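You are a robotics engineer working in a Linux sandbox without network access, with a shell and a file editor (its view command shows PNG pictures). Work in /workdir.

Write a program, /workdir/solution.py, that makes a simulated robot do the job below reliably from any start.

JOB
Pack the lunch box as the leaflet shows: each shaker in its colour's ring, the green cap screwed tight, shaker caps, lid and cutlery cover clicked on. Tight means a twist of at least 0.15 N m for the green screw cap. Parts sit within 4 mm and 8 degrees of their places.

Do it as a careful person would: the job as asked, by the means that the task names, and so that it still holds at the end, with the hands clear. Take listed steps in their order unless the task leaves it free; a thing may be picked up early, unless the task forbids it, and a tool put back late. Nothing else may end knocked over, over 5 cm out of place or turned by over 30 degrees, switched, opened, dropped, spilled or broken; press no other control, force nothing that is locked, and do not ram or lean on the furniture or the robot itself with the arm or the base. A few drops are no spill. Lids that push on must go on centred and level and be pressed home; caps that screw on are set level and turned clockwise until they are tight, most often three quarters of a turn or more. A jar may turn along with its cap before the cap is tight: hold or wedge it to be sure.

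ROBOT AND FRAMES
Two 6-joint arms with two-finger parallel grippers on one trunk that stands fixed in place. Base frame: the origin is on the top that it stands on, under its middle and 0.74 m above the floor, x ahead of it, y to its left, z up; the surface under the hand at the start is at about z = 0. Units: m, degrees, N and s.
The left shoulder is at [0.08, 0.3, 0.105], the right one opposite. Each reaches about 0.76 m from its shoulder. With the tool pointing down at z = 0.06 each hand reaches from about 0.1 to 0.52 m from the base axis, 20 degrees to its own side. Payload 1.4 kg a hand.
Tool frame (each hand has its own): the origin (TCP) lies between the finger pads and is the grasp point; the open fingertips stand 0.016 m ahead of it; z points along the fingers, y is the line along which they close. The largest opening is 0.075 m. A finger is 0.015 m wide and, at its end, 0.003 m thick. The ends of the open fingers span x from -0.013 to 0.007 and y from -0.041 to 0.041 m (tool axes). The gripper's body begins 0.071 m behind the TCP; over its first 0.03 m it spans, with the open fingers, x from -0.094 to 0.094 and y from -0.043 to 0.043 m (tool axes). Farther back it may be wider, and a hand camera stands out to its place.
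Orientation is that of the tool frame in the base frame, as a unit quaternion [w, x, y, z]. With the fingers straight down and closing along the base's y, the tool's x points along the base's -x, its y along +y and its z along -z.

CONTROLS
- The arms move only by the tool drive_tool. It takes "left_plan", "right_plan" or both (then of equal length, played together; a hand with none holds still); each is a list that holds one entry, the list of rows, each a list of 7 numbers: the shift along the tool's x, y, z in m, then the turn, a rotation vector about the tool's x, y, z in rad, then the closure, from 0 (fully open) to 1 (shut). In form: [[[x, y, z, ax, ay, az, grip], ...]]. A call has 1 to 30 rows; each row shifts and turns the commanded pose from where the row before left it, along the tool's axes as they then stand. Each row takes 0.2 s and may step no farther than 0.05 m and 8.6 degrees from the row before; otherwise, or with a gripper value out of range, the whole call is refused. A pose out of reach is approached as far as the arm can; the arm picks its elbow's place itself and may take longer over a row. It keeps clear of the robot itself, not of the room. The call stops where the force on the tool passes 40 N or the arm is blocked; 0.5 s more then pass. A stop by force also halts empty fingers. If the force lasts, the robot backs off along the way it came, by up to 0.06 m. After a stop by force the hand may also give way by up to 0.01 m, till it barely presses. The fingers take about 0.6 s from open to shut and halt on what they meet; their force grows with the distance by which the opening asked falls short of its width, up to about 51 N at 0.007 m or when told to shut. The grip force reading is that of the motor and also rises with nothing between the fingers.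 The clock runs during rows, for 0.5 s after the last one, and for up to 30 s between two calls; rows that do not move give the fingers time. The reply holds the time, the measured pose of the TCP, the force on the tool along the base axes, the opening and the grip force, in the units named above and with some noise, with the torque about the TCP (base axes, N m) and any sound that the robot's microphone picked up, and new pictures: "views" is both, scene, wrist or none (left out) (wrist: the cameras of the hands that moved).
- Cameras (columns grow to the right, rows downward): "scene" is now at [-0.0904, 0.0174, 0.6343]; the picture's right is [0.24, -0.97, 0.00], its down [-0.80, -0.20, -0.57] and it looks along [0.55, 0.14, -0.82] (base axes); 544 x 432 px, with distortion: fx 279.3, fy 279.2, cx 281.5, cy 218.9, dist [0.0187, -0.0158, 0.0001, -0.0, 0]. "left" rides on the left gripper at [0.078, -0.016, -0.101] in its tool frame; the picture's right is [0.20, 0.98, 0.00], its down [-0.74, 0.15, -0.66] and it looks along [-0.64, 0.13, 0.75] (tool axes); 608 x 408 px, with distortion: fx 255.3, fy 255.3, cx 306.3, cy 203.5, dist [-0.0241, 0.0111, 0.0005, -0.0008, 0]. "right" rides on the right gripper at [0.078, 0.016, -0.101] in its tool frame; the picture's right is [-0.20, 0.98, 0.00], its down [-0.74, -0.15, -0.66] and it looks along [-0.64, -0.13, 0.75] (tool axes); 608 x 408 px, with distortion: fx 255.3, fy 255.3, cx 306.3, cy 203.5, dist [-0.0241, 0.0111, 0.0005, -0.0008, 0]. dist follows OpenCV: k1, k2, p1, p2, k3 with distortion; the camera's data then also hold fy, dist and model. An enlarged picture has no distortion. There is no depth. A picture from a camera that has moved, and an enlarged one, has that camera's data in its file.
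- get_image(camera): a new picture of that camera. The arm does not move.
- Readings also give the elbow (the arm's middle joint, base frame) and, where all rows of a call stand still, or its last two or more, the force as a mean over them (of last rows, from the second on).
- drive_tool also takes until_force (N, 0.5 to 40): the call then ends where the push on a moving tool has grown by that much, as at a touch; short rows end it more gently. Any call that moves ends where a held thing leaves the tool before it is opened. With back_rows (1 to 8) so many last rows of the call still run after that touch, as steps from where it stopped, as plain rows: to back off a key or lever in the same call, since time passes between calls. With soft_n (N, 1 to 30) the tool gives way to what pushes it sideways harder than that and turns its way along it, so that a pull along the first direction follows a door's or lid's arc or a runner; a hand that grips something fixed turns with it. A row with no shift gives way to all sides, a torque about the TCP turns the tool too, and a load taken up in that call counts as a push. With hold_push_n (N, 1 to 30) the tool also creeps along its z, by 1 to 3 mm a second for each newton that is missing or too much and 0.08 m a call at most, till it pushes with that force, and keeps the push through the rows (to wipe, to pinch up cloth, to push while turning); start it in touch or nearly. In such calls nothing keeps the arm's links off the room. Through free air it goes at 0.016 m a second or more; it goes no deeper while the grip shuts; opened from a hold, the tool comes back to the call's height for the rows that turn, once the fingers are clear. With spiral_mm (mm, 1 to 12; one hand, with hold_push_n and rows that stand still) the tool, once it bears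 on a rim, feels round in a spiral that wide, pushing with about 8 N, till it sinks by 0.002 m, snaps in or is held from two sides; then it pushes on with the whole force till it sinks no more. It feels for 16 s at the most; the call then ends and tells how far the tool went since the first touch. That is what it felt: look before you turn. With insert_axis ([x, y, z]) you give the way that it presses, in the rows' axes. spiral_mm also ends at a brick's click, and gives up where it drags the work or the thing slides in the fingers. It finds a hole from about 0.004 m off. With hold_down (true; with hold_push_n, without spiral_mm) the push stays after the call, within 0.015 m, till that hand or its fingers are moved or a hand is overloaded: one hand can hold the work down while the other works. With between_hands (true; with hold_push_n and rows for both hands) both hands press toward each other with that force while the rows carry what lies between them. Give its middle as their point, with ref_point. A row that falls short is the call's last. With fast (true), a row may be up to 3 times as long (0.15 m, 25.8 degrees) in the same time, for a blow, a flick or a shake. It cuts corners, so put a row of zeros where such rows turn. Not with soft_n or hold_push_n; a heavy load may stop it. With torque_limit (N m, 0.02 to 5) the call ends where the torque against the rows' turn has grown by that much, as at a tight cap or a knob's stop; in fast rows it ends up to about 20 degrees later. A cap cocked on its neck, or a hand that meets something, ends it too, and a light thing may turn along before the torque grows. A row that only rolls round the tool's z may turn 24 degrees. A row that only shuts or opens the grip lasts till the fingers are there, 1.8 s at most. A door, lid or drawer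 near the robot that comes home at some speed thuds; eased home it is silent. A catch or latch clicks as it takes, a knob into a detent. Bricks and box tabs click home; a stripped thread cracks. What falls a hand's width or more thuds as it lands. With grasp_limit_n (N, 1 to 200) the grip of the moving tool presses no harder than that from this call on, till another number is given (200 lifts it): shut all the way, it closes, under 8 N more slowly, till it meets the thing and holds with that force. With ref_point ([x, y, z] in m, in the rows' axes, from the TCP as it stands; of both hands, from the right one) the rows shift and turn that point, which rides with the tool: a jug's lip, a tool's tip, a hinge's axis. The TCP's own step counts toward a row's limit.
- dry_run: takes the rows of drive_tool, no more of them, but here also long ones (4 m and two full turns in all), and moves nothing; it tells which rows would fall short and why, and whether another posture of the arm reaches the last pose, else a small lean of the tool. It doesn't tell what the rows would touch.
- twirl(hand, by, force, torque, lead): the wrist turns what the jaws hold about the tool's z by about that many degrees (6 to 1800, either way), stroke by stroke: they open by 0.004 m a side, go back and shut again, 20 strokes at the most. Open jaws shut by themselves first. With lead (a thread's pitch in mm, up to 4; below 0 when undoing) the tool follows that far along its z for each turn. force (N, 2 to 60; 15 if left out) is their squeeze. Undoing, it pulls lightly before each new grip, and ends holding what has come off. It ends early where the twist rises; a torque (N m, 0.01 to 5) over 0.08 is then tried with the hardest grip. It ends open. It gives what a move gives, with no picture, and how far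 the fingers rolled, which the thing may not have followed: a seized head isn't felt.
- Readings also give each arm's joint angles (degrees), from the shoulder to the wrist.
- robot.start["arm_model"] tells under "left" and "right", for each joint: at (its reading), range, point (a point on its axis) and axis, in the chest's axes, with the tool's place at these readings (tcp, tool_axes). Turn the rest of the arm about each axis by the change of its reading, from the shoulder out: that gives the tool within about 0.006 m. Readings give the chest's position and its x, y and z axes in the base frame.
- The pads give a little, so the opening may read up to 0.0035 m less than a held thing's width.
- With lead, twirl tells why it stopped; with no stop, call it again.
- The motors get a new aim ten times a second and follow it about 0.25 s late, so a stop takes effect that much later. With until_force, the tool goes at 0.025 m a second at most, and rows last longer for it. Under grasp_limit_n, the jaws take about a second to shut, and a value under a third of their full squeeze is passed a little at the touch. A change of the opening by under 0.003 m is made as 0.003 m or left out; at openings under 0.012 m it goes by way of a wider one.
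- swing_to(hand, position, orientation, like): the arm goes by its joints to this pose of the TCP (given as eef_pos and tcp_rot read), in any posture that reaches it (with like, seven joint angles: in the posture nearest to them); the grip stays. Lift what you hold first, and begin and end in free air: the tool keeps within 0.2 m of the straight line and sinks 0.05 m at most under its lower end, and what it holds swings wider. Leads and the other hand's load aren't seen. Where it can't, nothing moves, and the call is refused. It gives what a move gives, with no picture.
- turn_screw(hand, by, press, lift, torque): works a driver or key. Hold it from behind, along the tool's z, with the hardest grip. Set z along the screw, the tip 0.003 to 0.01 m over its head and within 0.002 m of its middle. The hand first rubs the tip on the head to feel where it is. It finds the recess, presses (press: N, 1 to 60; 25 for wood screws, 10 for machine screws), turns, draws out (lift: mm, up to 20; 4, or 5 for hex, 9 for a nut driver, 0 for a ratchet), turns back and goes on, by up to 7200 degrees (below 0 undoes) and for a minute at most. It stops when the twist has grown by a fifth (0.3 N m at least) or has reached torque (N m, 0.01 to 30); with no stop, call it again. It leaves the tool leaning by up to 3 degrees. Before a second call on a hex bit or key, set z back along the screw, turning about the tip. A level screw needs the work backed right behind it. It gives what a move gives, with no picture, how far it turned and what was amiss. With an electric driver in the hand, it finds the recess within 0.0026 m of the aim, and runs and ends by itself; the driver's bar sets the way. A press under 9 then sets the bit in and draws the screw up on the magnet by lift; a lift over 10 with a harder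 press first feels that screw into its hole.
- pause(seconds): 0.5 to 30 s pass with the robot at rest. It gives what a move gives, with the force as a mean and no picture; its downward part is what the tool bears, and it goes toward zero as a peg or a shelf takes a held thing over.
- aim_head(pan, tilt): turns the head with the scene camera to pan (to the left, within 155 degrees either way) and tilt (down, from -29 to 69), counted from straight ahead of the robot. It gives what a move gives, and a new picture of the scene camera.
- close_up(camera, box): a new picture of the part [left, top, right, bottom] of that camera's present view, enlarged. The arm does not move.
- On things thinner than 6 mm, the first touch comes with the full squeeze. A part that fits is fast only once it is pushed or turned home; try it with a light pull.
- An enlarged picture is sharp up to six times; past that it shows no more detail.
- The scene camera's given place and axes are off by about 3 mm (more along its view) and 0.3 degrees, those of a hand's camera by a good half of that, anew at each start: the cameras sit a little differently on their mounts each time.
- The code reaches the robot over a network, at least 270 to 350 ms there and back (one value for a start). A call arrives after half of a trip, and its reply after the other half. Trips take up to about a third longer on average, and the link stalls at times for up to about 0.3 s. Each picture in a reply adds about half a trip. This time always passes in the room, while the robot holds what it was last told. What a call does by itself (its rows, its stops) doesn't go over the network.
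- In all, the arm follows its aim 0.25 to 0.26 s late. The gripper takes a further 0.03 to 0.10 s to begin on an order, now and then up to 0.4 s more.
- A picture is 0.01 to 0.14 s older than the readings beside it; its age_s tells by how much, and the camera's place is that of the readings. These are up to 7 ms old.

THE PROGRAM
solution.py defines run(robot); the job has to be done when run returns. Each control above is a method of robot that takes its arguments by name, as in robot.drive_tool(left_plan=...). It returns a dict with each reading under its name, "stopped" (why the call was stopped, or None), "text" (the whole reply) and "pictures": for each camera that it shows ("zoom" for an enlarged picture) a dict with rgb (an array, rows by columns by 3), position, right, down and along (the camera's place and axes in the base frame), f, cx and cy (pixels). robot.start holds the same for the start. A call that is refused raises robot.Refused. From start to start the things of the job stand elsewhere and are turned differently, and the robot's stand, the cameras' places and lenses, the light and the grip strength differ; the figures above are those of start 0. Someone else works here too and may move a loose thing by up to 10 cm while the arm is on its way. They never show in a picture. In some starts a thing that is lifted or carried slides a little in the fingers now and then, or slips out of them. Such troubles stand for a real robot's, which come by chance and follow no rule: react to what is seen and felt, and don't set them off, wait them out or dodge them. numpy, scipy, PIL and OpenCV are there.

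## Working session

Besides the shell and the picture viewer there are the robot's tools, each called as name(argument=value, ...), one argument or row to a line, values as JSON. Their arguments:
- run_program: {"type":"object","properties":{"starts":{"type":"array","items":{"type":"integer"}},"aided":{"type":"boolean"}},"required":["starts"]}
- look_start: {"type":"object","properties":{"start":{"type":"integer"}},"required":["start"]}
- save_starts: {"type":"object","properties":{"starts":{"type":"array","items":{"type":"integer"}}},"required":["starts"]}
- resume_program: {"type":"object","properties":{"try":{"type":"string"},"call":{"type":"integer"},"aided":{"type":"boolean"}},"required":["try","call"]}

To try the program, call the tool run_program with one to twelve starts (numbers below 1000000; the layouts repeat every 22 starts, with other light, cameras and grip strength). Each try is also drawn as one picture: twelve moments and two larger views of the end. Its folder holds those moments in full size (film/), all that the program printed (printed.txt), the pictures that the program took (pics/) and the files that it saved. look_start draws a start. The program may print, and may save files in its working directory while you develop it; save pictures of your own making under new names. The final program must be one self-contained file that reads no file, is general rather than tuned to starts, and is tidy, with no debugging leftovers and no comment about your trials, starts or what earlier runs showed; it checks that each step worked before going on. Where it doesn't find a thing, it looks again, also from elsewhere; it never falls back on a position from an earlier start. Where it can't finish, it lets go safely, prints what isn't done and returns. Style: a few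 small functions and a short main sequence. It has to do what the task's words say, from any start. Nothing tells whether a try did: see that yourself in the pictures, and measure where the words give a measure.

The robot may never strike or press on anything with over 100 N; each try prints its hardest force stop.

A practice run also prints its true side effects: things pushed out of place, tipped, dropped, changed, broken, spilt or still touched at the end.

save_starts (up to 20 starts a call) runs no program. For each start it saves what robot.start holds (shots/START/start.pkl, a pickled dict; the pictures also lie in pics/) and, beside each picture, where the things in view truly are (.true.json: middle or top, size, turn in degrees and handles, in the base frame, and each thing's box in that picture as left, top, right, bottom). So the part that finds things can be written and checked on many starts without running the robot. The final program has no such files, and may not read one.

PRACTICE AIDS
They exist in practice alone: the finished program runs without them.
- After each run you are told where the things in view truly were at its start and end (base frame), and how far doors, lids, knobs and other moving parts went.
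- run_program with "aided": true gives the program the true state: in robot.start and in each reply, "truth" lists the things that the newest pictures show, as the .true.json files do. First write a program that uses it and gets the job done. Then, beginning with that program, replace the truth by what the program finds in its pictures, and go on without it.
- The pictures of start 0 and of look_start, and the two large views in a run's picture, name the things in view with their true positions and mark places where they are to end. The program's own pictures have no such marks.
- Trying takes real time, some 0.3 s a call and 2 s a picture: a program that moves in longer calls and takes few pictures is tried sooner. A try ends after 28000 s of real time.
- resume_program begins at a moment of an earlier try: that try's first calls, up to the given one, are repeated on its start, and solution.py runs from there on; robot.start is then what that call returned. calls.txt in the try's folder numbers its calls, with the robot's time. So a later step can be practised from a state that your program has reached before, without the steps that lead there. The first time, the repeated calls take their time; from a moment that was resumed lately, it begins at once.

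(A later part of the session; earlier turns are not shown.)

```bash
cd /workdir; cat src/d_fit.py src/e_kin.py src/f_search.py
```

```text
# ---------------------------------------------------------------- pictures and outline fitting

TINT_AXES = np.float32([[1 / 3, 1 / 3, 1 / 3], [1, -1, 0], [0, -1, 1]])


def tints(rgb):
    """Log brightness, log red over green and log blue over green: light and exposure only add to these."""
    return np.log(np.float32(rgb) + 6) @ TINT_AXES.T


class View:
    """A picture without distortion, with its camera's pose and what of the robot may hide things in it."""

    def __init__(self, picture):
        self.focal = np.array([picture['f'], picture.get('fy', picture['f'])])
        self.centre = np.array([picture['cx'], picture['cy']])
        self.lens = np.array([[self.focal[0], 0, self.centre[0]], [0, self.focal[1], self.centre[1]], [0, 0, 1]])
        self.rgb = picture['rgb']
        if picture.get('dist') is not None:
            self.rgb = cv2.undistort(self.rgb, self.lens, np.array(picture['dist'], float))
        self.size = np.array(self.rgb.shape[1::-1])
        self.tint = cv2.GaussianBlur(tints(self.rgb), (0, 0), 0.7)
        axes = Rotation.from_matrix(np.c_[picture['right'], picture['down'], picture['along']])
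        self.pose = pose(1000 * np.array(picture['position']), axes.as_rotvec(degrees=True))
        self.screens, self._likeness = [], {}
        self.tint -= self._wood()

    def _wood(self):
        """The tint of the table: the commonest one near that of pale wood."""
        tint = self.tint[::6, ::6].reshape(-1, 3)
        wood = np.array([np.median(tint[:, 0]) + 0.3, 0.17, -0.31])
        for within in (0.13, 0.09, 0.06):
            near = tint[(norm(tint[:, 1:] - wood[1:], axis=1) < within) & (tint[:, 0] > wood[0] - 1)]
            if len(near) > 60:
                wood = np.median(near, 0)
        return wood

    def likeness(self, colour):
        """A picture of how well each pixel matches a colour, from 0 to 100."""
        if colour not in self._likeness:
            tint, spread = np.float32(COLOURS[colour])
            off = cv2.transform(np.square((self.tint - tint) / spread), np.ones((1, 3)))
            self._likeness[colour] = np.int16(100 / (1 + (off / 6) ** 3))
        return self._likeness[colour]

    def shows(self, colour, points):
        """How well the picture matches a colour at rows of points, from 0 to 1; -1 outside the picture."""
        local = cv2.transform(np.float32(points), self.lens @ inv(self.pose)[:3])
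        depth = np.maximum(local[..., 2], 1e-3)
        found = cv2.remap(self.likeness(colour), local[..., 0] / depth, local[..., 1] / depth, cv2.INTER_NEAREST, borderValue=-100)
        return found / np.float32(100)

    @property
    def eye(self):
        return self.pose[:3, 3]

    def pixels(self, points):
        local = carried(inv(self.pose), points)
        return local[..., :2] / np.maximum(local[..., 2:], 1e-3) * self.focal + self.centre

    def rays(self, pixels):
        flat = (np.asarray(pixels, float) - self.centre) / self.focal
        rays = np.concatenate([flat, np.ones_like(flat[..., :1])], -1) @ self.pose[:3, :3].T
        return rays / norm(rays, axis=-1, keepdims=True)

    def at_height(self, pixels, z):
        rays = self.rays(pixels)
        return self.eye + rays * (z - self.eye[2]) / np.minimum(rays[..., 2:], -1e-3)

    def inside(self, pixels, margin=4):
        return ((pixels > margin) & (pixels < self.size - 1 - margin)).all(-1)

    def sample(self, pixels):
        pixels = np.float32(pixels)
        return cv2.remap(self.tint, pixels[..., 0], pixels[..., 1], cv2.INTER_LINEAR, borderMode=cv2.BORDER_REPLICATE)


class Outline:
    """The points on a body's edges that a view should show, and the change of colour expected across each."""

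    def __init__(self, view, solids, at, others=(), most=500):
        self.view = view
        points, along = self._edge_points(solids, at, most)
        pixels = view.pixels(carried(at, points))
        across = (view.pixels(carried(at, points + 0.1 * along)) - pixels)[:, ::-1] * (1, -1)
        across /= norm(across, axis=1, keepdims=True) + 1e-9
        depth = norm(carried(at, points) - view.eye, axis=1)
        gap = np.maximum(1.5, 0.4 * view.focal[0] / depth)[:, None]
        rays = view.rays(np.r_[pixels - gap * across, pixels, pixels + gap * across])
        traced = cast([(solids, at), *others, *view.screens], view.eye, rays)
        reach, colour, normal = (np.array(np.split(part, 3)) for part in traced)
        reach = np.minimum(reach, 1e4)
        seam = (colour[0] == colour[2]) & ((normal[0] * normal[2]).sum(1) > 0.95) & (abs(reach[0] - reach[2]) < 4)
        keep = (reach[1] > depth - 0.5) & ~seam & (colour != 'robot').all(0)
        self.points, self.across = points[keep], across[keep]
        self.change = np.array([np.subtract(COLOURS[b][0], COLOURS[a][0]) for a, b in colour[::2, keep].T]).reshape(-1, 3)
        self.change[:, 0] = np.sign(self.change[:, 0]) * np.maximum(abs(self.change[:, 0]) - 0.7, 0) / 2
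        self.coloured = norm(self.change, axis=1) > 0.1

    def _edge_points(self, solids, at, most):
        view, eye = self.view, carried(inv(at), self.view.eye)
        start, end, first, second = np.concatenate([solid.edges for solid in solids]).transpose(1, 0, 2)
        horizon = ((start - eye) * first).sum(1) * ((start - eye) * second).sum(1) < 0
        keep = horizon | ((first * second).sum(1) < 0.8)
        start, way = start[keep], (end - start)[keep]
        length = np.r_[0, norm(way, axis=1).cumsum()]
        mark = np.linspace(0, length[-1], 8 * most + 2)[1:-1]
        edge = np.searchsorted(length, mark) - 1
        along = way[edge] / norm(way[edge], axis=1, keepdims=True)
        points = start[edge] + along * (mark - length[edge])[:, None]
        shown = np.flatnonzero(view.inside(view.pixels(carried(at, points))))
        apart = 2.5 * norm(eye) / view.focal[0] / (mark[1] - mark[0])
        shown = shown[::int(max(len(shown) / most, apart, 0.5) + 0.5)]
        return points[shown], along[shown]

    def search(self, at, span):
        """Looks across each edge point. Gives the offsets (pixels) and strengths of the likely edges there."""
        self.origin = self.view.pixels(carried(at, self.points))
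        pitch = max(1.0, span / 16)
        steps = np.arange(-np.ceil(span / pitch) - 4, np.ceil(span / pitch) + 5) * pitch
        line = self.origin[:, None] + steps[:, None] * self.across[:, None]
        side = self.across[:, None, ::-1] * (1.2, -1.2)
        profile = (self.view.sample(line) + self.view.sample(line + side) + self.view.sample(line - side)) / 3
        slope = norm(profile[:, 4:-2] - profile[:, 2:-4], axis=2)
        before, peak, after = slope[:, :-2], slope[:, 1:-1], slope[:, 2:]
        offset = steps[4:-4] + pitch * np.clip((after - before) / (2 * (2 * peak - before - after) + 1e-6), -0.5, 0.5)
        strength = ((peak >= before) & (peak > after)) * peak ** 2 / (peak ** 2 + 0.07 ** 2)
        step = (profile[:, 6:-2] + profile[:, 7:-1] - profile[:, 2:-6] - profile[:, 1:-7]) / 2
        match = np.einsum('psc,pc->ps', step, self.change) / ((self.change ** 2).sum(1, keepdims=True) + 1e-6)
        return offset, strength * np.where(self.coloured[:, None], np.clip(2.5 * match - 0.2, 0.03, 1), 0.5)

    def misses(self, at):
        """How far each point lies across its edge from where the search began, and how that goes with the pose."""
        tried = [at] + [at @ pose(d[:3], d[3:]) for d in 0.01 * np.eye(6)]
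        across = ((self.view.pixels([carried(t, self.points) for t in tried]) - self.origin) * self.across).sum(2)
        return across[0], (across[1:] - across[0]).T / 0.01


class Fit:
    """Fits a body's pose to its edges in some views.

    `loose` says how far the body may have shifted and turned from the guess, about the pose `pivot` if one is
    given, and `span` how far to look for edges. `score` is the share of colour edges that the pictures bear out,
    `doubt` what is left uncertain."""

    def __init__(self, views, solids, guess, loose, span, others=(), pivot=None, most=500):
        self.guess, self.pose = guess, guess
        self.score, self.count, self.doubt = 0.0, 0, np.maximum(loose, 1e-3)
        lever = np.eye(4) if pivot is None else inv(pivot) @ guess
        seen = np.array([twist(lever @ pose(d[:3], d[3:]) @ inv(lever)) for d in 0.01 * np.eye(6)]) / 0.01 / self.doubt
        self.prior = seen @ seen.T
        for wide in (span, span / 2.5, span / 8):
            self.outlines = [Outline(view, solids, self.pose, others, most) for view in views]
            self.outlines = [outline for outline in self.outlines if len(outline.points) > 5]
            if not self.outlines:
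                return
            scales = [self._scale(outline) for outline in self.outlines]
            found = [outline.search(self.pose, max(wide * s, 4)) for outline, s in zip(self.outlines, scales)]
            for window in wide * np.array([0.6, 0.4, 0.28, 0.2]):
                self._step(found, [max(window * s, 0.9) for s in scales], wide == span)
        self._rate(found, scales)

    def _scale(self, outline):
        """Pixels to the millimetre."""
        return outline.view.focal[0] / np.median(norm(carried(self.pose, outline.points) - outline.view.eye, axis=1))

    def _step(self, found, windows, coarse):
        weight = self.prior
        pull = -weight @ twist(inv(self.guess) @ self.pose)
        for outline, (offset, strength), window in zip(self.outlines, found, windows):
            now, slope = outline.misses(self.pose)
            miss = offset - now[:, None]
            belief = strength * np.exp(-0.5 * (miss / window) ** 2)
            belief *= np.where(outline.coloured, 1, 0.3 if coarse else 1)[:, None] / (belief.sum(1, keepdims=True) + 0.15)
            trust = 0.25 / min(window, 2.5) ** 2
            weight = weight + trust * slope.T @ (slope * belief.sum(1, keepdims=True))
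            pull = pull + trust * slope.T @ (belief * miss).sum(1)
        step = np.linalg.solve(weight, pull)
        self.pose, self.doubt = self.pose @ pose(step[:3], step[3:]), np.sqrt(np.diag(inv(weight)))

    def _rate(self, found, scales):
        borne, coloured = [], []
        for outline, (offset, strength), scale in zip(self.outlines, found, scales):
            close = abs(offset - outline.misses(self.pose)[0][:, None]) < max(1.3, 0.7 * scale)
            borne.append(np.minimum((strength * close).max(1) / 0.4, 1))
            coloured.append(outline.coloured)
        borne, coloured = np.concatenate(borne), np.concatenate(coloured)
        self.count = len(borne)
        self.score = np.average(borne, weights=np.where(coloured, 1, 0.15))
# ---------------------------------------------------------------- kinematics

SIDE = {'left': 1, 'right': -1}
LOWEST = np.array([-148, -88, 2, -88, 2, -118])
HIGHEST = np.array([173, 118, 175, 88, 178, 118])
DOWN = turn(y=180)
UPPER_ARM, FOREARM, WRIST_DROP, TOOL = 264.0, (245.0, 60.0), 74.0, (44.0, 0.0, 166.3)


def foot(hand):
    """Where an arm's first axis stands, at the height of the shoulder."""
    return np.array([60.0, 300.0 * SIDE[hand], 105.0])


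def links(hand, joints):
    """The poses of shoulder, elbow, wrist, hand and tool."""
    side = SIDE[hand]
    shoulder = pose(foot(hand), (0, 0, -side * joints[0])) @ pose((20, 0, 0), (0, joints[1], 0))
    elbow = shoulder @ pose((0, 0, UPPER_ARM), (0, joints[2] - 90, 0))
    wrist = elbow @ pose((FOREARM[0], 0, FOREARM[1]), (0, joints[3] - 90, 0))
    palm = wrist @ pose((0, 0, -WRIST_DROP), (side * (joints[4] - 90), 0, 0)) @ turn(z=side * joints[5]) @ DOWN
    return shoulder, elbow, wrist, palm, palm @ pose(TOOL)


def tool_at(hand, joints):
    return links(hand, joints)[-1]


def joints_for(hand, tool):
    """The joint angles for a tool pose; beyond the arm's length the elbow comes out below its range."""
    side = SIDE[hand]
    palm = carried(tool, np.negative(TOOL)) - foot(hand)
    yaw = heading(palm)
    axes = turn(z=-yaw) @ tool @ DOWN
    pitch, sway, roll = heading(axes[2::-2, 2]), -np.degrees(np.arcsin(axes[1, 2])), heading(axes[1, 1::-1])
    out = norm(palm[:2]) - 20 + WRIST_DROP * np.sin(np.radians(pitch))
    up = palm[2] + WRIST_DROP * np.cos(np.radians(pitch))
    upper, fore, span = UPPER_ARM, norm(FOREARM), np.hypot(out, up)
    shoulder = np.degrees(np.arctan2(out, up) - np.arccos(np.clip((upper ** 2 + span ** 2 - fore ** 2) / (2 * upper * span), -1, 1)))
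    elbow = np.degrees(np.arccos(np.clip((span ** 2 - upper ** 2 - fore ** 2) / (2 * upper * fore), -1, 1))) + heading(FOREARM)
    if span >= upper + fore:
        elbow = upper + fore - span
    return np.array([-side * yaw, shoulder, elbow, pitch + 180 - shoulder - elbow, 90 + side * sway, side * roll])


def burden(joints):
    """The torque of the arm's own weight at each joint, in N m."""
    upper, fore, pitch = np.radians(np.cumsum(joints[1:4]) - (0, 90, 180))
    wrist = -1.6 * np.sin(pitch)
    elbow = wrist + 4.9 * np.cos(fore) + 1.45 * np.sin(fore)
    return np.array([0, elbow + 8.1 * np.sin(upper), elbow, wrist, 0.63 * np.cos(np.radians(joints[4])) * np.cos(pitch), 0])


def finger(side):
    """A finger's cross-sections from tip to root, its inner face at y = 0."""
    return [block(7 - back, thick, z, z, (7 + back) / 2, side * thick / 2)[::2]
            for z, back, thick in ((16, -5, 2.5), (-16, -37, 7.5), (-54, -75, 24), (-72, -96, 24))]


FINGERS = {side: [Solid('robot', np.vstack(finger(side)[:2])), Solid('robot', np.vstack(finger(side)[1:]))] for side in (-1, 1)}
PALM = [Solid('robot', block(106, 92, -95, -70, -43)), Solid('robot', drum(30, -200, -95, -44))]
LIMBS = [[Solid('robot', block(80, 80, -40, 304))], [Solid('robot', block(325, 76, -38, 98, 122))],
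         [Solid('robot', block(130, 80, -105, 35, 30))]]
STAND = [*(Solid('robot', points) for y in (-300, 300) for points in (drum(42, 0, 140, 60, y), block(72, 202, 0, 6, 60, y))),
         Solid('robot', drum(55, 0, 20)), Solid('robot', np.r_[drum(28, 0, 1), drum(28, 480, 481, -125)])]


def hand_bodies(tool, opening):
    return [(PALM, tool)] + [(FINGERS[side], tool @ shift(y=side * opening / 2)) for side in (-1, 1)]


def hand_points(hand, opening):
    """Points all over a hand, and how far to keep things from each."""
    points = []
    for z in (16, 11, 5, -1, -8, -16, -28, -40, -54):
        back, thick = z - 21, np.interp(z, (-54, -16, 16), (24, 7.5, 2.5))
        for x in np.linspace(7, back, 2 + int((7 - back) / (6.5 if z > -20 else 14))):
            points += [(x, side * (opening / 2 + thick), z, max(-z / 12, 0)) for side in (-1, 1)]
    points += [(x, y * max(40, opening / 2 + 20), -72, 12) for x in (-90, -44, 3) for y in (-1, 0, 1)]
    points = np.array([*points, (89, -16 * SIDE[hand], -116, 26), (40, -8 * SIDE[hand], -122, 14), (-44, 0, -130, 38),
                       (-44, 0, -185, 45), (-44, 0, -240, 50)])
    return points[:, :3], points[:, 3]
# ---------------------------------------------------------------- finding things

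def within_reach(points):
    return (np.hypot(points[:, 0] - 60, abs(points[:, 1]) - 300) < 780) & (points[:, 0] > -130)


def rim_match(view, kind, places, z, gap, stride=1):
    """For places (x, y, heading): how well the picture has the kind's colours inside its outline and not outside."""
    angle = np.radians(places[:, 2])
    spin, middle = np.complex64(np.exp(1j * angle))[:, None], np.complex64(places[:, :2] @ (1, 1j))[:, None]
    steps = []
    for colour, points, normals, spans in kind.rims:
        points, normals = (np.complex64(part[::stride] @ (1, 1j)) * spin for part in (points, normals))
        points += middle
        far_side = ((points - complex(*view.eye[:2])) * normals.conj()).real > 0
        heights = np.where(far_side, *np.float32(z + spans[::stride, ::-1].T))
        probes = (points + way * normals for way in (-gap, gap))
        inner, outer = (view.shows(colour, cv2.merge([probe.real, probe.imag, heights])) for probe in probes)
        steps.append(np.where(np.minimum(inner, outer) < 0, 0.2, inner * (1 - 0.9 * outer)))
    return np.hstack(steps).mean(1)


def candidates(view, kind, z, around, radius, count):
    """The best few places of a kind in one picture, each as its match and its pose."""
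    stride = max(1, int(0.6 * kind.step * view.focal[0] / norm(view.eye - np.r_[around[:2], 0])))
    coloured = cv2.dilate(view.likeness(kind.rims[0][0])[::stride, ::stride], np.ones((5, 5))) > 50
    spots = view.at_height(np.argwhere(coloured)[:, ::-1] * stride, z + kind.rims[0][3].mean())
    spots[:, :2] = (spots[:, :2] / kind.step).round() * kind.step
    near = (norm(spots[:, :2] - around[:2], axis=1) < radius + kind.radius) & within_reach(spots)
    spots = np.unique(spots[near].round(2), axis=0)
    if len(spots):
        ways = spots - view.eye
        spots = spots[cast(view.screens, view.eye, ways / norm(ways, axis=1, keepdims=True))[0] > norm(ways, axis=1)]
    if not len(spots):
        return []
    middle = kind.rims[0][1].mean(0)
    headings = np.arange(0, max(kind.period, 1), np.degrees(1.4 * kind.step / norm(kind.rims[0][1] - middle, axis=1).max()))
    offsets = np.array([np.r_[-turn(z=angle)[:2, :2] @ middle, angle] for angle in headings])
    places = (spots[:, None] * (1, 1, 0) + offsets).reshape(-1, 3)
    for stride, kept in ((4, 1500), (1, 300)):
        batches = np.array_split(places, len(places) // 20000 + 1)
        match = np.concatenate([rim_match(view, kind, batch, z, kind.step, stride) for batch in batches])
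        best = np.argsort(-match)[:kept]
        places, match = places[best], match[best]
    found = []
    for value, (x, y, angle) in zip(match, places):
        if value > 0.25 and len(found) < count and all(norm(at[:2, 3] - (x, y)) > 5 * kind.step for _, at in found):
            found.append((value, pose((x, y, z), (0, 0, angle))))
    return found


def search(views, kind, z, around, radius, count=1, others=()):
    """The likely poses of a kind of thing at a height and near a point, the best first, each with its merit."""
    rough = [(value, at, view) for view in views for value, at in candidates(view, kind, z, around, radius, count + 2)]
    fitted = []
    for _, at, view in sorted(rough, key=lambda item: -item[0])[:3 * count + 4]:
        for guess in (at, at @ turn(z=180)) if kind is BOX else (at,):
            loose = (2 * kind.step, 2 * kind.step, 0, 0, 0, 6 if kind.period else 0)
            fit = Fit([view], kind.solids, guess, loose, 2 * kind.step, others, most=250)
            place = np.r_[fit.pose[:2, 3], heading(fit.pose[:, 0])]
            match = rim_match(view, kind, place[None], z, 1 + 0.4 * kind.step)[0]
            if norm(place[:2] - around[:2]) < radius:
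                fitted.append((np.sqrt(match * fit.score), fit.pose))
    found = []
    for merit, at in sorted(fitted, key=lambda item: -item[0]):
        if all(norm(at[:2, 3] - other[:2, 3]) > 5 * kind.step for _, other in found):
            found.append((merit, at))
    return found
```

```bash
cd /workdir; cat src/g_arm.py src/h_scene.py src/i_route.py
```

```text
# ---------------------------------------------------------------- arms

LAG = np.array([0.4, 0.85, 0.8, 0.75, 0.6, 0.52])
STIFFNESS = np.radians([80, 80, 80, 10, 10, 10])
WIDEST = 75.0
# An arm's errors: shift of its foot, offsets of its joints, give of its big and small joints, pose of its camera.
USUAL_ERRORS = np.r_[np.zeros(9), 0.07, 0.5, np.zeros(6)]
ERROR_SPREAD = np.r_[8, 8, 8, 1, 1, 1, 2.5, 2.5, 2.5, 0.04, 0.2, 1.2, 1.2, 1.2, 0.2, 0.2, 0.2]


class Trouble(Exception):
    """A step did not work."""


def joint_errors(errors, joints):
    return errors[3:9] + np.repeat(errors[9:11], 3) * burden(joints)


def true_tool(hand, errors, joints):
    return pose(errors[:3]) @ tool_at(hand, joints + joint_errors(errors, joints))


class Arm:
    """One arm. `joints` are as read, `goal` is where they were last sent, and `pose` is where the tool truly is."""

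    def __init__(self, robot, hand):
        self.robot, self.hand = robot, hand
        self.errors, self.lag, self.bias = USUAL_ERRORS.copy(), LAG.copy(), np.zeros(6)
        self.aim, self.sense, self.closure, self.squeeze = None, np.zeros(6), 0.0, 200
        self.read(robot.start)
        self.goal = self.joints
        self.frame = View(robot.start['pictures'][hand])
        self.mount = inv(tool_at(hand, self.joints)) @ self.frame.pose

    def read(self, reply):
        rotation = Rotation.from_quat(np.roll(reply[self.hand + '_tcp_rot'], -1)).as_rotvec(degrees=True)
        self.joints = joints_for(self.hand, pose(1000 * np.array(reply[self.hand + '_eef_pos']), rotation))
        self.opening = 1000 * reply[self.hand + '_opening']
        self.stopped = reply.get('stopped')

    @property
    def pose(self):
        return self.tool(self.joints)

    def tool(self, joints):
        return true_tool(self.hand, self.errors, joints)

    def camera(self, joints, errors):
        return true_tool(self.hand, errors, joints) @ self.mount @ pose(errors[11:14], errors[14:])

    def solve(self, tool):
        """The joint readings at which the tool truly has this pose."""
        joints = joints_for(self.hand, pose(-self.errors[:3]) @ tool)
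        return joints - joint_errors(self.errors, joints - self.errors[3:9])

    def bodies(self):
        limbs = links(self.hand, self.joints + joint_errors(self.errors, self.joints))
        return hand_bodies(self.pose, self.opening) + [(solids, pose(self.errors[:3]) @ at) for solids, at in zip(LIMBS, limbs)]

    def regain(self):
        """Makes the commanded pose known again, as it isn't at first or after a stop."""
        for rise in (0, 8, 20):
            aim = np.clip(joints_for(self.hand, shift(z=rise) @ tool_at(self.hand, self.joints)), LOWEST, HIGHEST)
            tool = tool_at(self.hand, aim)
            orientation = np.roll(Rotation.from_matrix(tool[:3, :3]).as_quat(), 1)
            try:
                self.read(self.robot.swing_to(hand=self.hand, position=list(tool[:3, 3] / 1000), orientation=list(orientation)))
            except self.robot.Refused:
                continue
            self.aim, self.goal, self.sense = aim, aim, np.zeros(6)
            return
        self.aim, self.goal, self.sense = self.joints, self.joints, np.zeros(6)

    def _rows(self, aim):
        """The fewest rows that take the command to these joint angles."""
        aim = np.clip(aim, LOWEST - 1.5, HIGHEST + 1.5)
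        count = int(abs(aim - self.aim).max() / 12) + 1
        while True:
            tools = [tool_at(self.hand, joints) for joints in np.linspace(self.aim, aim, count + 1)]
            steps = np.array([twist(inv(before) @ after) for before, after in zip(tools, tools[1:])])
            if norm(steps[:, :3], axis=1).max() < 45 and norm(steps[:, 3:], axis=1).max() < 8.4:
                self.aim = aim
                return [[*step[:3] / 1000, *np.radians(step[3:]), self.closure] for step in steps]
            count += 1

    def command(self, aims):
        """Sends the command through these joint angles."""
        rows = [row for aim in aims for row in self._rows(aim)]
        for first in range(0, len(rows), 30):
            self.read(self.robot.drive_tool(**{self.hand + '_plan': [rows[first:first + 30]]}, grasp_limit_n=self.squeeze))
            if self.stopped:
                why = self.stopped
                self.regain()
                raise Trouble(f'the {self.hand} arm was stopped: {why}')

    def follow(self, path):
        """Takes the joints along a path. The command leads each joint by what its friction holds it back."""
        if self.aim is None:
            self.regain()
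        aims = []
        for joints in path:
            moved = joints - self.goal
            self.sense, self.goal = np.where(abs(moved) > 0.03, np.sign(moved), self.sense), joints
            aims.append(joints + self.sense * self.lag + self.bias)
        self.command(aims)

    def land(self, tool, within=np.inf, path=()):
        """Brings the tool to a pose, always from the same side, and again while it is off sideways."""
        joints = self.solve(tool)
        sense = np.where([0, 1, 1, 1, 0, 0], np.sign(self.solve(shift(z=-10) @ tool) - joints), 1)
        self.bias = np.zeros(6)
        for _ in range(6):
            self.follow([*path, *(joints - sense * back for back in (1.5, 1.5, 0.9, 0.5, 0.2, 0))])
            short, path = np.clip(joints - self.joints, -0.6, 0.6), ()
            if norm((self.pose - tool)[:2, 3]) < within:
                break
            self.bias += 0.5 * short

    def line(self, start, end, step):
        """The joint angles along a straight line between two poses of the tool."""
        way = twist(inv(start) @ end)
        shares = np.linspace(0, 1, int(max(norm(way[:3]), 1.5 * norm(way[3:])) / step) + 2)[1:]
        return [self.solve(start @ pose(share * way[:3], share * way[3:])) for share in shares]

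    def slide(self, tool, step=8):
        self.follow(self.line(self.tool(self.goal), tool, step))

    def grip(self, opening, force=200):
        self.closure, self.squeeze = float(np.clip(1 - opening / WIDEST, 0, 1)), force
        self.command([self.aim] * 2)

    def look(self, points=None):
        """A picture from the hand's camera: all of it, or enlarged to show some points."""
        if points is None:
            view = View(self.robot.get_image(camera=self.hand)['pictures'][self.hand])
        else:
            self.frame.pose, size = self.camera(self.joints, self.errors), self.frame.size
            pixels = np.clip(self.frame.pixels(points), 0, size)
            half = size * np.clip((np.ptp(pixels, axis=0) + 24) / size, 1 / 6, 1).max() / 2
            middle = np.clip((pixels.min(0) + pixels.max(0)) / 2, half, size - half)
            box = [int(edge) for edge in np.r_[middle - half, middle + half]]
            view = View(self.robot.close_up(camera=self.hand, box=box)['pictures']['zoom'])
        view.joints = joints_for(self.hand, view.pose @ inv(self.mount))
        view.opening = self.opening
        return self.place(view)

    def place(self, view):
        """Gives a view of this arm its true pose, and the hand as a screen."""
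        view.pose = self.camera(view.joints, self.errors)
        view.screens = hand_bodies(self.tool(view.joints), view.opening)
        return view
# ---------------------------------------------------------------- the scene

class Part:
    """A thing in the room. It rides on its carrier, a part or an arm, if it has one."""

    def __init__(self, name, kind, carrier=None, offset=None):
        self.name, self.kind, self.carrier, self.offset = name, kind, carrier, offset
        self.doubt = 7.0

    @property
    def known(self):
        return self.offset is not None and (not isinstance(self.carrier, Part) or self.carrier.known)

    @property
    def pose(self):
        return self.offset if self.carrier is None else self.carrier.pose @ self.offset

    @property
    def body(self):
        return self.kind.solids, self.pose

    def put(self, at, carrier=None):
        self.carrier, self.offset = carrier, at if carrier is None else inv(carrier.pose) @ at

    def like(self, at):
        """Of the poses that look the same as this one, the one nearest to the part's present heading."""
        off = heading(at[:, 0]) - heading(self.pose[:, 0])
        return at @ turn(z=(wrapped(off, self.kind.period) if self.kind.period else 0) - off)

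    def covers(self, point):
        local = carried(inv(self.pose), point)
        return any((solid.planes[0] @ np.r_[local, 1]).max() < 4 for solid in self.kind.solids)


class Scene:
    """The robot and what it knows of the things round it."""

    def __init__(self, robot):
        self.robot = robot
        self.arms = [Arm(robot, hand) for hand in SIDE]
        self.parts = {name: Part(name, kind) for name, kind in THINGS.items()}

    def __getitem__(self, name):
        return self.parts[name]

    def bodies(self, *but):
        return [part.body for part in self.parts.values() if part.known and part not in but]


def pick_out(scene, part, views, around=(250, 0), radius=1000):
    """Where some pictures show a part lying, apart from look-alikes that are known; None if they don't."""
    colour = part.kind.solids[0].colour
    rivals = [other for other in scene.parts.values() if other is not part and other.known and other.kind.solids[0].colour == colour]
    for merit, at in search(views, part.kind, part.kind.foot, np.array(around), radius, min(len(rivals), 2) + 1):
        if merit > part.kind.merit and not any(rival.covers(at[:3, 3] + (0, 0, 6)) for rival in rivals):
            return at


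def head_views(scene, pans):
    """Enlarged pictures of the table from the head, turned to these pans."""
    views = []
    for pan in pans:
        whole = View(scene.robot.aim_head(pan=pan, tilt=58)['pictures']['scene'])
        for down in (-0.24, 0.24):
            box = np.tile(whole.centre, 2) + whole.focal[0] * np.array([-0.35, down - 0.28, 0.35, down + 0.28])
            views.append(View(scene.robot.close_up(camera='scene', box=[int(edge) for edge in box])['pictures']['zoom']))
    return views


def survey(scene, parts):
    """Looks the table over for these parts."""
    views = head_views(scene, (70, 42, 14, -14, -42, -70))
    screens = [body for arm in scene.arms for body in arm.bodies()]
    for part in parts:
        for view in views:
            view.screens = screens + ([scene['leaflet'].body] if part.name != 'leaflet' and scene['leaflet'].known else [])
        if part.name == 'rack':
            for _, at in search(views, RACKED, 0, np.zeros(2), 1200)[:1]:
                part.put(at)
                scene['long divider'].put(at @ shift(0, 22, 6))
                scene['short divider'].put(at @ shift(0, -22, 6))
        elif part.name == 'rest':
            if scene['fork'].known:
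                part.put(level(scene['fork'].pose, 0) @ shift(y=26.5))
        elif 'divider' not in part.name or not part.known:
            part.offset, part.carrier, part.doubt = pick_out(scene, part, views), None, 7.0
# ---------------------------------------------------------------- ways for the arms

TUCKED = np.array([-75, -15, 75, 75, 90, 0.0])
PARKED = np.array([-145, 50, 30, 80, 90, 0.0])


def held_by(scene, arm):
    return next((part for part in scene.parts.values() if part.carrier is arm), None)


def other_arm(scene, arm):
    return scene.arms[1 - scene.arms.index(arm)]


def slack(joints):
    """How far joint angles are from the ends of their ranges."""
    return np.minimum(joints - LOWEST, HIGHEST - joints).min(-1)


def room(scene, tools, points, margins, *but):
    """For each of some poses: how far points that ride with it keep from everything but the parts named."""
    tools = np.array(tools)
    placed = points @ tools[:, :3, :3].transpose(0, 2, 1) + tools[:, None, :3, 3]
    return clearance(placed, margins, scene.bodies(*but) + [(STAND, np.eye(4))])


def leeway(scene, arm, path):
    """How much more room than it needs the hand and its load have along a path of joint angles."""
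    points, margins = hand_points(arm.hand, arm.opening)
    held = held_by(scene, arm)
    if held:
        points, margins = np.r_[points, carried(held.offset, held.kind.hem)], np.r_[margins, np.zeros(len(held.kind.hem))]
    legs = [np.linspace(start, end, int(abs(end - start).max() / 3) + 2) for start, end in zip(path, path[1:])]
    tools = np.array([arm.tool(joints) for joints in np.concatenate(legs)])
    gaps = room(scene, tools, points, margins, held)
    gone = np.r_[0, norm(np.diff(tools[:, :3, 3], axis=0), axis=1).cumsum()]
    needed = np.minimum(np.minimum(gaps[0] + 0.1 * gone, gaps[-1] + 0.1 * (gone[-1] - gone)), 18) - 2
    return (gaps - needed).min()


def raised(arm, joints, height, radius):
    """A posture like this one, with the tool at least so high and at most so far out."""
    tool = arm.tool(joints)
    out = tool[:2, 3] - foot(arm.hand)[:2]
    inward = out * min(radius / norm(out) - 1, 0)
    return np.clip(arm.solve(shift(*inward, max(height - tool[2, 3], 0)) @ tool), LOWEST + 2, HIGHEST - 2)


def route(scene, arm, joints):
    """A clear path to a posture, without its end."""
    ends, tried = (arm.goal, joints), []
    for height in (0, 110, 140, 180, 230):
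        for radius in (np.inf, 330):
            first, last = ([raised(arm, end, height, out) for out in (np.inf, radius)] for end in ends)
            vias = first + last[::-1]
            tried.append((leeway(scene, arm, [ends[0], *vias, ends[1]]), vias))
            if tried[-1][0] >= 0:
                return vias
    spare, vias = max(tried, key=lambda item: item[0])
    if spare < -10:
        raise Trouble(f'there is no clear way for the {arm.hand} arm')
    return vias


def stow(scene, arm, posture=TUCKED):
    """Takes an arm out of the way."""
    if abs(arm.goal - posture).max() > 5:
        near, far = (np.r_[max(joints[0], -130), TUCKED[1:]] for joints in (arm.goal, posture))
        arm.follow([*route(scene, arm, near), near, far, posture])


def travel(scene, arm, tool, within=np.inf):
    """Takes an arm's tool to a pose in free air."""
    stow(scene, other_arm(scene, arm))
    if arm.goal[0] < PARKED[0] + 5:
        stow(scene, arm)
    joints = arm.solve(tool)
    if slack(joints) < -1:
        raise Trouble(f'the {arm.hand} arm cannot reach that far')
    arm.land(tool, within, route(scene, arm, joints) if abs(joints - arm.goal).max() > 3 else ())
```

```bash
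cd /workdir; cat src/j_calibrate.py src/k_plan.py src/l_moves.py dev/harness.py dev/lib.py solution.py
```

```text
# ---------------------------------------------------------------- calibrating the arms

def in_sight(view, part, within=420):
    """Whether a view shows a part's middle from near by."""
    way = part.pose[:3, 3] + (0, 0, part.kind.height / 2) - view.eye
    hidden = cast(view.screens, view.eye, way[None] / norm(way))[0][0] < norm(way)
    return norm(way) < within and view.inside(view.pixels(view.eye + way), 15) and not hidden


def viewpoints(scene, arm, landmarks, count):
    """Some tool poses, as unlike as can be, that are well clear of everything and have many landmarks in sight."""
    chance = np.random.default_rng(0)
    places = np.array([part.pose[:3, 3] for part in landmarks])
    worth = np.array([3 if part.kind.radius > 60 else 1 for part in landmarks])
    points, margins = hand_points(arm.hand, WIDEST)
    found = []
    for joints in chance.uniform((-80, -10, 15, 35, 65, -100), (110, 70, 135, 85, 115, 100), (3000, 6)):
        tool = arm.tool(joints)
        local = carried(inv(tool @ arm.mount), places)
        seen = (abs(local[:, :2]) < local[:, 2:] * (1.0, 0.65)).all(1) & (norm(local, axis=1) < 380)
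        if 95 < tool[2, 3] < 170 and lean(tool @ DOWN) < 40 and tool[0, 3] > 100 and seen.sum() > 1:
            found.append((seen @ worth, joints, tool))
    gaps = room(scene, [tool for _, _, tool in found], points, margins + 20)
    found = [item for item, gap in zip(found, gaps) if gap > 19]
    chosen = [max(found, key=lambda item: item[0])]
    while len(chosen) < count:
        chosen.append(max(found, key=lambda item: min(item[0], 5) * min(norm((item[1] - other[1]) / (2, 1, 1.5, 1.5, 1, 3)) for other in chosen)))
    return [tool for _, _, tool in sorted(chosen, key=lambda item: item[1][0])]


def marks(view, part, at):
    """The points of a part that its fit pins down in a view, and their pixels: the middle, or the ends of a big one."""
    points = part.kind.solids[0].middle[None]
    if part.kind.radius > 60:
        points = Outline(view, part.kind.solids, at, most=100).points
        points = points[np.unique((points[:, :2] @ [[1, 1, -1, -1], [1, -1, 1, -1]]).argmax(0))] if len(points) else points
    return [(view, part, point, pixel) for point, pixel in zip(points, view.pixels(carried(at, points)))]


def adjust(arm, sightings):
    """Finds the arm's errors and the landmarks' places that best explain the sightings. Gives the typical miss."""
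    views, parts = (list(dict.fromkeys(item[k] for item in sightings)) for k in (0, 1))
    of_view, of_part = ([among.index(item[k]) for item in sightings] for k, among in enumerate((views, parts)))
    points = np.array([part.pose[:3, :3] @ point for _, part, point, _ in sightings])
    places = np.array([part.pose[:3, 3] for part in parts])
    slopes = np.array([(pixel - view.centre) / view.focal for view, _, _, pixel in sightings])
    spread = np.r_[ERROR_SPREAD, np.ravel([(part.doubt, part.doubt, 3 if part.kind.soft else 0.2, 2) for part in parts])]

    @lru_cache
    def cameras(errors):
        return inv([arm.camera(view.joints, np.array(errors)) for view in views])[of_view]

    def misses(scaled):
        errors, moves = np.split(scaled * spread, [len(ERROR_SPREAD)])
        moves = moves.reshape(-1, 4)
        turned = Rotation.from_euler('z', moves[of_part, 3], degrees=True).apply(points)
        placed = np.c_[turned + (places + moves[:, :3])[of_part], np.ones(len(points))]
        local = np.einsum('nij,nj->ni', cameras(tuple(USUAL_ERRORS + errors)), placed)
        return np.r_[(local[:, :2] / local[:, 2:3] - slopes).ravel() / 0.0025, scaled]

    scaled = np.zeros(len(spread))
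    for tolerance in (12, 2):
        scaled = least_squares(misses, scaled, loss='cauchy', f_scale=tolerance, max_nfev=15).x
    errors, moves = np.split(scaled * spread, [len(ERROR_SPREAD)])
    arm.errors = USUAL_ERRORS + errors
    for view in views:
        arm.place(view)
    return {part: shift(*move[:3]) @ part.pose @ turn(z=move[3]) for part, move in zip(parts, moves.reshape(-1, 4))}, np.median(abs(misses(scaled)[:2 * len(points)]))


def calibrate(scene, arm):
    """Looks at the things from many sides, and finds the errors of the arm that make all the pictures agree."""
    landmarks = [part for part in scene.parts.values() if part.known and (part.kind.holds or part.kind is BOX) and 'divider' not in part.name]
    views = []
    for tool in viewpoints(scene, arm, landmarks, 12):
        travel(scene, arm, tool)
        views.append(arm.look())
    pairs = [(view, part) for view in views for part in landmarks if in_sight(view, part)]
    found = [(view, part, pick_out(scene, part, [view], part.pose[:2, 3], 45)) for view, part in pairs]
    poses, miss = adjust(arm, [mark for view, part, at in found if at is not None for mark in marks(view, part, part.like(at))])
    for span in (6, 2.5):
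        sightings = []
        for view, part in pairs:
            loose = (span, span, span, 1, 1, 1) if part.kind.radius > 60 else (span, span, 1, 0, 0, 2)
            fit = Fit([view], part.kind.solids, poses.get(part, part.pose), loose, span, scene.bodies(part), most=250)
            if fit.score > 0.55:
                sightings += marks(view, part, fit.pose)
        poses, miss = adjust(arm, sightings)
        print(arm.hand, len(sightings), round(miss, 2), arm.errors.round(2))
    for part, at in poses.items():
        part.put(at)
        part.doubt = 1.5
# ---------------------------------------------------------------- choosing how to hold things

Hold = namedtuple('Hold', 'arm grasp width')


def grasps(kind):
    """The ways to hold a kind of thing: for each the tilt, the tool's pose in the thing's frame, and the width."""
    depth = min(kind.height - kind.tips, 16) / 2
    for tilt in (0, 12, 24, -15, 35, 45):
        axes = turn(y=-tilt) @ DOWN
        pad, *tips = carried(axes, [(1 - depth / 2, 0, 16 - depth), (7, 0, 16), (-5, 0, 16)])
        for angle, place, width in kind.holds:
            yield tilt, turn(z=angle) @ shift(place - pad[0], 0, kind.tips - min(tip[2] for tip in tips)) @ axes, width


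def headroom(scene, part, at):
    """How far a part has to rise from a pose to be clear over all that is near."""
    near = [other for other in scene.parts.values() if other is not part and other.known and other.kind is not LEAFLET
            and norm(other.pose[:2, 3] - at[:2, 3]) < other.kind.radius + part.kind.radius + 20]
    return max([other.pose[2, 3] + other.kind.height + 10 - at[2, 3] for other in near] + [part.kind.height - part.kind.tips + 18, 30])


def stance(scene, part, at, hold):
    """Of the tool poses for a hold on a part at a pose, the best: its cost, the pose, and the room round the hand."""
    arm, rise = hold.arm, headroom(scene, part, at)
    tools = [at @ turn(z=spin) @ hold.grasp for spin in np.arange(0, 360, part.kind.period or 15)]
    options = []
    for tool in tools:
        joints = arm.solve(tool)
        spare = slack(joints) > 1 and min(slack(joints), slack(arm.solve(shift(z=rise) @ tool)))
        if spare > 1:
            options.append((max(2 - spare / 5, 0) ** 2 + (joints[5] / 150) ** 2, tool))
    if not options:
        return np.inf, None, 0
    levels = [shift(z=up) @ tool for _, tool in options for up in (0, 8, 20, rise)]
    gaps = room(scene, levels, *hand_points(arm.hand, hold.width + 5), part).reshape(-1, 4).min(1)
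    costs = [cost for cost, _ in options] + np.maximum(8 - gaps, 0) ** 2 / 6 + np.maximum(-gaps, 0) * 10
    return costs.min(), options[costs.argmin()][1], gaps[costs.argmin()]


def best_hold(scene, part, start, end, arms):
    """The cheapest hold by which one of these arms takes a part from one pose to another, and its cost."""
    best = np.inf, None
    for arm in arms:
        for tilt, grasp, width in grasps(part.kind):
            hold, cost = Hold(arm, grasp, width), (tilt / 15) ** 2
            for at in (end, start):
                cost += stance(scene, part, at, hold)[0] if cost < best[0] else 0
            best = min(best, (cost, hold), key=lambda item: item[0])
    return best
# ---------------------------------------------------------------- picking up and putting down

def apart(first, second):
    return norm(first[:2, 3] - second[:2, 3])


def refit(scene, part, view, loose, span, pivot=None):
    return Fit([view], part.kind.solids, part.pose, loose, span, scene.bodies(part), pivot)


def locate(scene, part, view):
    """Finds a part that lies on the table in a hand's picture: where it was, or else round about."""
    big, soft = part.kind.radius > 70, part.kind.soft
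    height, tilt = 3 if soft else 1.5 if big else 0.3, 4 if part.kind is FRITTATA else 0.3 if big else 0
    spread = 2 * part.doubt
    fit = refit(scene, part, view, (spread, spread, height, tilt, tilt, 3 if part.kind.period else 0), 2 + spread)
    if fit.score < 0.65:
        at = pick_out(scene, part, [view], part.pose[:2, 3], 140)
        if at is None:
            print('locate', part.name, 'failed', round(fit.score, 2), fit.count)
            return False
        part.put(part.like(at))
        fit = refit(scene, part, view, (3, 3, height, tilt, tilt, 3 if part.kind.period else 0), 4)
    print('locate', part.name, round(fit.score, 2), fit.count, twist(inv(part.pose) @ fit.pose).round(1))
    part.put(fit.pose)
    part.doubt = 1.5
    return True


def fetch(scene, part, hold):
    """Picks a part up and lifts it clear."""
    arm = hold.arm
    _, tool, gap = stance(scene, part, part.pose, hold)
    rise, expected = headroom(scene, part, part.pose), part.pose
    arm.closure = 1 - min(hold.width + 30, WIDEST) / WIDEST
    travel(scene, arm, shift(z=rise) @ tool)
    if not locate(scene, part, arm.look()):
        part.offset = None
        raise Trouble(f'the {part.name} is not where it was')
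    if apart(part.pose, expected) > 20:
        raise Trouble(f'the {part.name} has moved')
    _, tool, gap = stance(scene, part, level(part.pose), hold)
    arm.grip(hold.width + 5 + np.clip(gap - 1, 1, 10))
    arm.land(shift(z=rise) @ tool, 1.5)
    arm.slide(tool)
    print('grasp', part.name, twist(inv(tool) @ arm.pose).round(1), round(gap, 1))
    arm.grip(0, part.kind.force)
    print('opening', arm.opening, hold.width)
    if not -4.5 < arm.opening - hold.width < 2.5:
        arm.grip(hold.width + 15)
        arm.slide(shift(z=rise) @ tool)
        raise Trouble(f'the fingers missed the {part.name}')
    miss = inv(arm.pose) @ tool
    part.carrier, part.offset = arm, shift(miss[0, 3], 0, miss[2, 3]) @ inv(hold.grasp)
    arm.slide(shift(z=rise) @ tool)


def check_hold(scene, part, view):
    """Finds how a part lies in the fingers."""
    arm = part.carrier
    fit = refit(scene, part, view, (1.5, 0.8, 0.7, 0.5, 1.5, 0.5), 4, arm.pose)
    print('in hand', part.name, round(fit.score, 2), fit.count, twist(inv(arm.pose) @ fit.pose @ inv(part.offset)).round(1))
    part.put(fit.pose, arm)


def deliver(scene, part, hold, base, offset):
    """Brings a held part over its place on a base, and lowers it there."""
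    arm = hold.arm
    _, tool, gap = stance(scene, part, base.pose @ offset, hold)
    offset = inv(base.pose) @ tool @ inv(hold.grasp)
    rise = headroom(scene, part, base.pose @ offset)
    travel(scene, arm, shift(z=rise) @ tool)
    view = arm.look()
    check_hold(scene, part, view)
    locate(scene, base, view)
    target = base.pose @ offset
    tool = target @ inv(part.offset)
    arm.land(shift(z=rise) @ tool, 0.6)
    print('hover', twist(inv(target) @ part.pose).round(1), round(gap, 1))
    for up in (rise - 9, rise - 18, 12, 3, -1.5):
        if up < arm.tool(arm.goal)[2, 3] - tool[2, 3]:
            arm.slide(shift(z=up) @ tool, 3)
            print('  down', up, twist(inv(target) @ part.pose).round(1))
    return offset, tool, rise


def let_go(scene, part, hold, base, rise):
    arm = hold.arm
    part.put(part.pose, base)
    arm.grip(hold.width + 5, part.kind.force)
    arm.slide(shift(z=rise) @ arm.tool(arm.goal))
"""Development wrapper: logs calls, saves fit overlays, pickles the scene at checkpoints."""
import sys,traceback,types
sys.path.insert(0,'/workdir/dev')
import lib
from lib import *
G=lib.__dict__
LOG=open('log.txt','w',buffering=1)
def log(*a): print(*a,file=LOG)
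class Rec:
    def __init__(s,robot): s.r=robot; s.Refused=robot.Refused; s.start=robot.start; s.n=0; s.truth={}; s.log=[]; s.t=0; s.see(robot.start)
    def see(s,r):
        seen={}
        for t in r.get('truth') or []: seen.setdefault(t['name'],[]).append(t)
        s.truth.update(seen); s.fresh=seen
    def __getattr__(s,n):
        if n.startswith('__'): raise AttributeError(n)
        def f(**k):
            s.n+=1
            r=getattr(s.r,n)(**k); s.see(r); s.last=r; s.t=r.get('time',s.t)
            s.log.append((s.n,n,{a:b for a,b in k.items()},{a:b for a,b in r.items() if a not in('pictures',)}))
            if r.get('stopped'): log('#%d STOP'%s.n,r['stopped'])
            t=r.get('text','')
            for l in t.split('\n'):
                if 'sound' in l.lower() or 'short' in l.lower() and 'divider' not in l.lower(): log('#%d'%s.n,l[:200])
            return r
        return f
TRUE={'box':'lunch box','lid':'lunch box lid','cover':'cutlery cover','frittata':'frittata square','tomato':'orange tomato','pot':'dressing pot','green cap':'green screw cap','white cap':'white shaker cap','black cap':'black shaker cap','spoon':'travel spoon','fork':'travel fork'}
def true_of(R,part):
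    n=part.name.rstrip(' 123'); T=[truth_pose(t) for t in R.truth.get(TRUE.get(n,n),[])]
    return min(T,key=lambda t:norm(t[:3,3]-part.pose[:3,3])) if T and part.known else None
def err(R,part,at=None):
    t=true_of(R,part); at=part.pose if at is None else at
    if t is None: return None
    return np.r_[at[:3,3]-t[:3,3],wrapped(heading(at[:,0])-heading(t[:,0]),part.kind.period) if part.kind.period else 0].round(1)
def save(scene,name):
    ix={id(a):a.hand for a in scene.arms}; ix.update({id(p):p.name for p in scene.parts.values()})
    d=dict(n=scene.robot.n,origin=getattr(scene,'origin',os.getcwd()),arms=[{k:v for k,v in a.__dict__.items() if k not in('robot','frame')} for a in scene.arms],
      parts={n:dict({k:v for k,v in p.__dict__.items() if k not in('kind','carrier')},carrier=ix.get(id(p.carrier))) for n,p in scene.parts.items()})
    pickle.dump(d,open('ck_%s.pkl'%name.replace(' ','_'),'wb')); log('== checkpoint',name,'call',scene.robot.n,'t',scene.robot.t,'cpu %.0f'%time.process_time())
def load(R,f):
    d=pickle.load(open(f,'rb')); scene=Scene.__new__(Scene); scene.robot=R; scene.arms=[]; scene.origin=d.get('origin',os.path.dirname(f))
    for a in d['arms']:
        arm=Arm.__new__(Arm); arm.__dict__.update(a); arm.robot=R; scene.arms.append(arm)
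        if 'frame' not in a: arm.frame=View(load_pic(scene.origin+'/pics/000_%s.png'%arm.hand))
        else: arm.frame=a['frame']
    scene.parts={n:Part(n,G['THINGS'][n]) for n in d['parts']}
    ix={a.hand:a for a in scene.arms}; ix.update(scene.parts)
    for n,p in d['parts'].items(): scene.parts[n].__dict__.update(p,carrier=ix.get(p['carrier']))
    if R is not None: R.n=d['n']
    return scene
def main(fn):
    def run(robot):
        R=Rec(robot); G['print']=log
        try: fn(R)
        except Exception: traceback.print_exc(file=LOG); print(traceback.format_exc()[-600:])
        pickle.dump(R.log,open('log.pkl','wb')); print('calls',R.n,'t',R.t,'cpu %.0f'%time.process_time())
    return run
# ---- overlays of every fit made through refit
_refit=G['refit']; os.makedirs('fits',exist_ok=True)
def refit(scene,part,view,*a,**k):
    f=_refit(scene,part,view,*a,**k)
    if scene.robot is not None and getattr(f,'outlines',None):
        im=cv2.resize(view.rgb,None,fx=2,fy=2,interpolation=cv2.INTER_CUBIC); o=f.outlines[0]; P=view.pixels(carried(f.pose,o.points))*2+.5
        for p,c in zip(P,o.coloured): cv2.circle(im,(int(p[0]*16),int(p[1]*16)),14,(255,0,255) if c else (255,255,0),-1,cv2.LINE_AA,4)
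        lo=np.maximum(P.min(0)-60,0).astype(int); hi=(P.max(0)+60).astype(int)
        refit.n+=1; cv2.imwrite('fits/%03d_%d_%s.jpg'%(scene.robot.n,refit.n%10,part.name.replace(' ','_')),im[lo[1]:hi[1],lo[0]:hi[0],::-1])
    return f
refit.n=0; G['refit']=refit
def inbox(R,part,base='lunch box'):
    t=true_of(R,part); b=R.truth.get(base)
    if t is None or not b: return None
    return twist(inv(truth_pose(b[0]))@t)[[0,1,2,5]].round(1)
import glob,os
os.environ.setdefault('OMP_NUM_THREADS','1'); os.environ.setdefault('OPENBLAS_NUM_THREADS','1')
for _f in sorted(glob.glob('/workdir/src/*.py')): exec(compile(open(_f).read(),_f,'exec'))
import pickle,time,json
from mont import mont,plot
np.set_printoptions(precision=2,suppress=True,linewidth=170)
def draw(view,items,s=2,crop=None):
    im=cv2.resize(view.rgb,None,fx=s,fy=s,interpolation=cv2.INTER_CUBIC); allp=[]
    for k,(solids,at) in enumerate(items):
        o=Outline(view,solids,at,[it for j,it in enumerate(items) if j!=k],most=900)
        for p,c in zip(view.pixels(carried(at,o.points)),o.coloured):
            cv2.circle(im,(int((p[0]*s+(s-1)/2)*16),int((p[1]*s+(s-1)/2)*16)),14,(255,0,255) if c else (255,255,0),-1,cv2.LINE_AA,4); allp.append(p*s)
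    if crop and allp:
        lo=np.maximum(np.min(allp,0)-crop,0).astype(int); hi=(np.max(allp,0)+crop).astype(int); im=im[lo[1]:hi[1],lo[0]:hi[0]]
    return im
def truth_pose(t): return pose(np.r_[1000*np.array(t['centre'][:2]),1000*t['foot_top_z'][0]],(0,0,t['yaw']))
def reading(r,h):
    q=r[h+'_tcp_rot']; return pose(1000*np.array(r[h+'_eef_pos']),Rotation.from_quat([q[1],q[2],q[3],q[0]]).as_rotvec(degrees=True))
def load_pic(f):
    p=json.load(open(f[:-4]+'.json')); p['rgb']=cv2.imread(f)[:,:,::-1].copy(); return p
def ortho(views,z=10,x=(-150,750),y=(-650,1000),s=2):
    X,Y=np.meshgrid(np.arange(x[1],x[0],-s),np.arange(y[1],y[0],-s),indexing='ij'); P=np.stack([X,Y,np.full(X.shape,z)],-1)
    out=np.zeros(X.shape+(3,),np.uint8); best=np.zeros(X.shape)
    for v in views:
        uv=v.pixels(P); w=np.minimum(uv,v.size-uv).min(-1); im=cv2.remap(v.rgb,*np.float32(uv).transpose(2,0,1),cv2.INTER_LINEAR)
        m=w>best; out[m]=im[m]; best[m]=w[m]
    return out
import sys; sys.path.insert(0,'/workdir/dev')
from harness import *
@main
def run(R):
    scene=Scene(R)
    for arm in scene.arms: stow(scene,arm,PARKED)
    survey(scene,scene.parts.values())
    save(scene,'survey')
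    for arm in scene.arms: calibrate(scene,arm)
    for p in scene.parts.values():
        if not p.known or err(R,p) is not None: log(p.name,p.doubt,p.known and err(R,p))
    save(scene,'calibrated'); box=scene['box']
    for name,off in (('long divider',shift(z=3)),('short divider',pose((0,0,3),(0,0,90))),('frittata 1',shift(-81.5,-ROW,3)),('frittata 2',shift(-30.5,-ROW,3)),('ice pack',shift(-55.75,ROW,3)),
       *(('tomato %d'%(k+1),shift(x,-ROW,3)) for k,x in enumerate(SEATS_X)),('pepper shaker',shift(PEPPER_X,ROW,3)),('salt shaker',shift(SALT_X,ROW,3)),('pot',shift(POT_X,ROW,3))):
        part=scene[name]
        for attempt in range(3):
            if not part.known: break
            cost,hold=best_hold(scene,part,level(part.pose),box.pose@off,scene.arms); log('---',name,round(cost,1),hold and (hold.arm.hand,round(lean(hold.grasp@DOWN))),'#',R.n)
            if cost>40: break
            try:
                fetch(scene,part,hold); o,tool,rise=deliver(scene,part,hold,box,off); let_go(scene,part,hold,box,rise)
                v=hold.arm.look(); locate(scene,box,v); f=refit(scene,part,v,(2,2,1,1,1,2),4); log('seen',round(f.score,2),twist(inv(box.pose@o)@f.pose).round(1),'true',inbox(R,part)); save(scene,name); break
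            except Trouble as e: log('TROUBLE',e)
```

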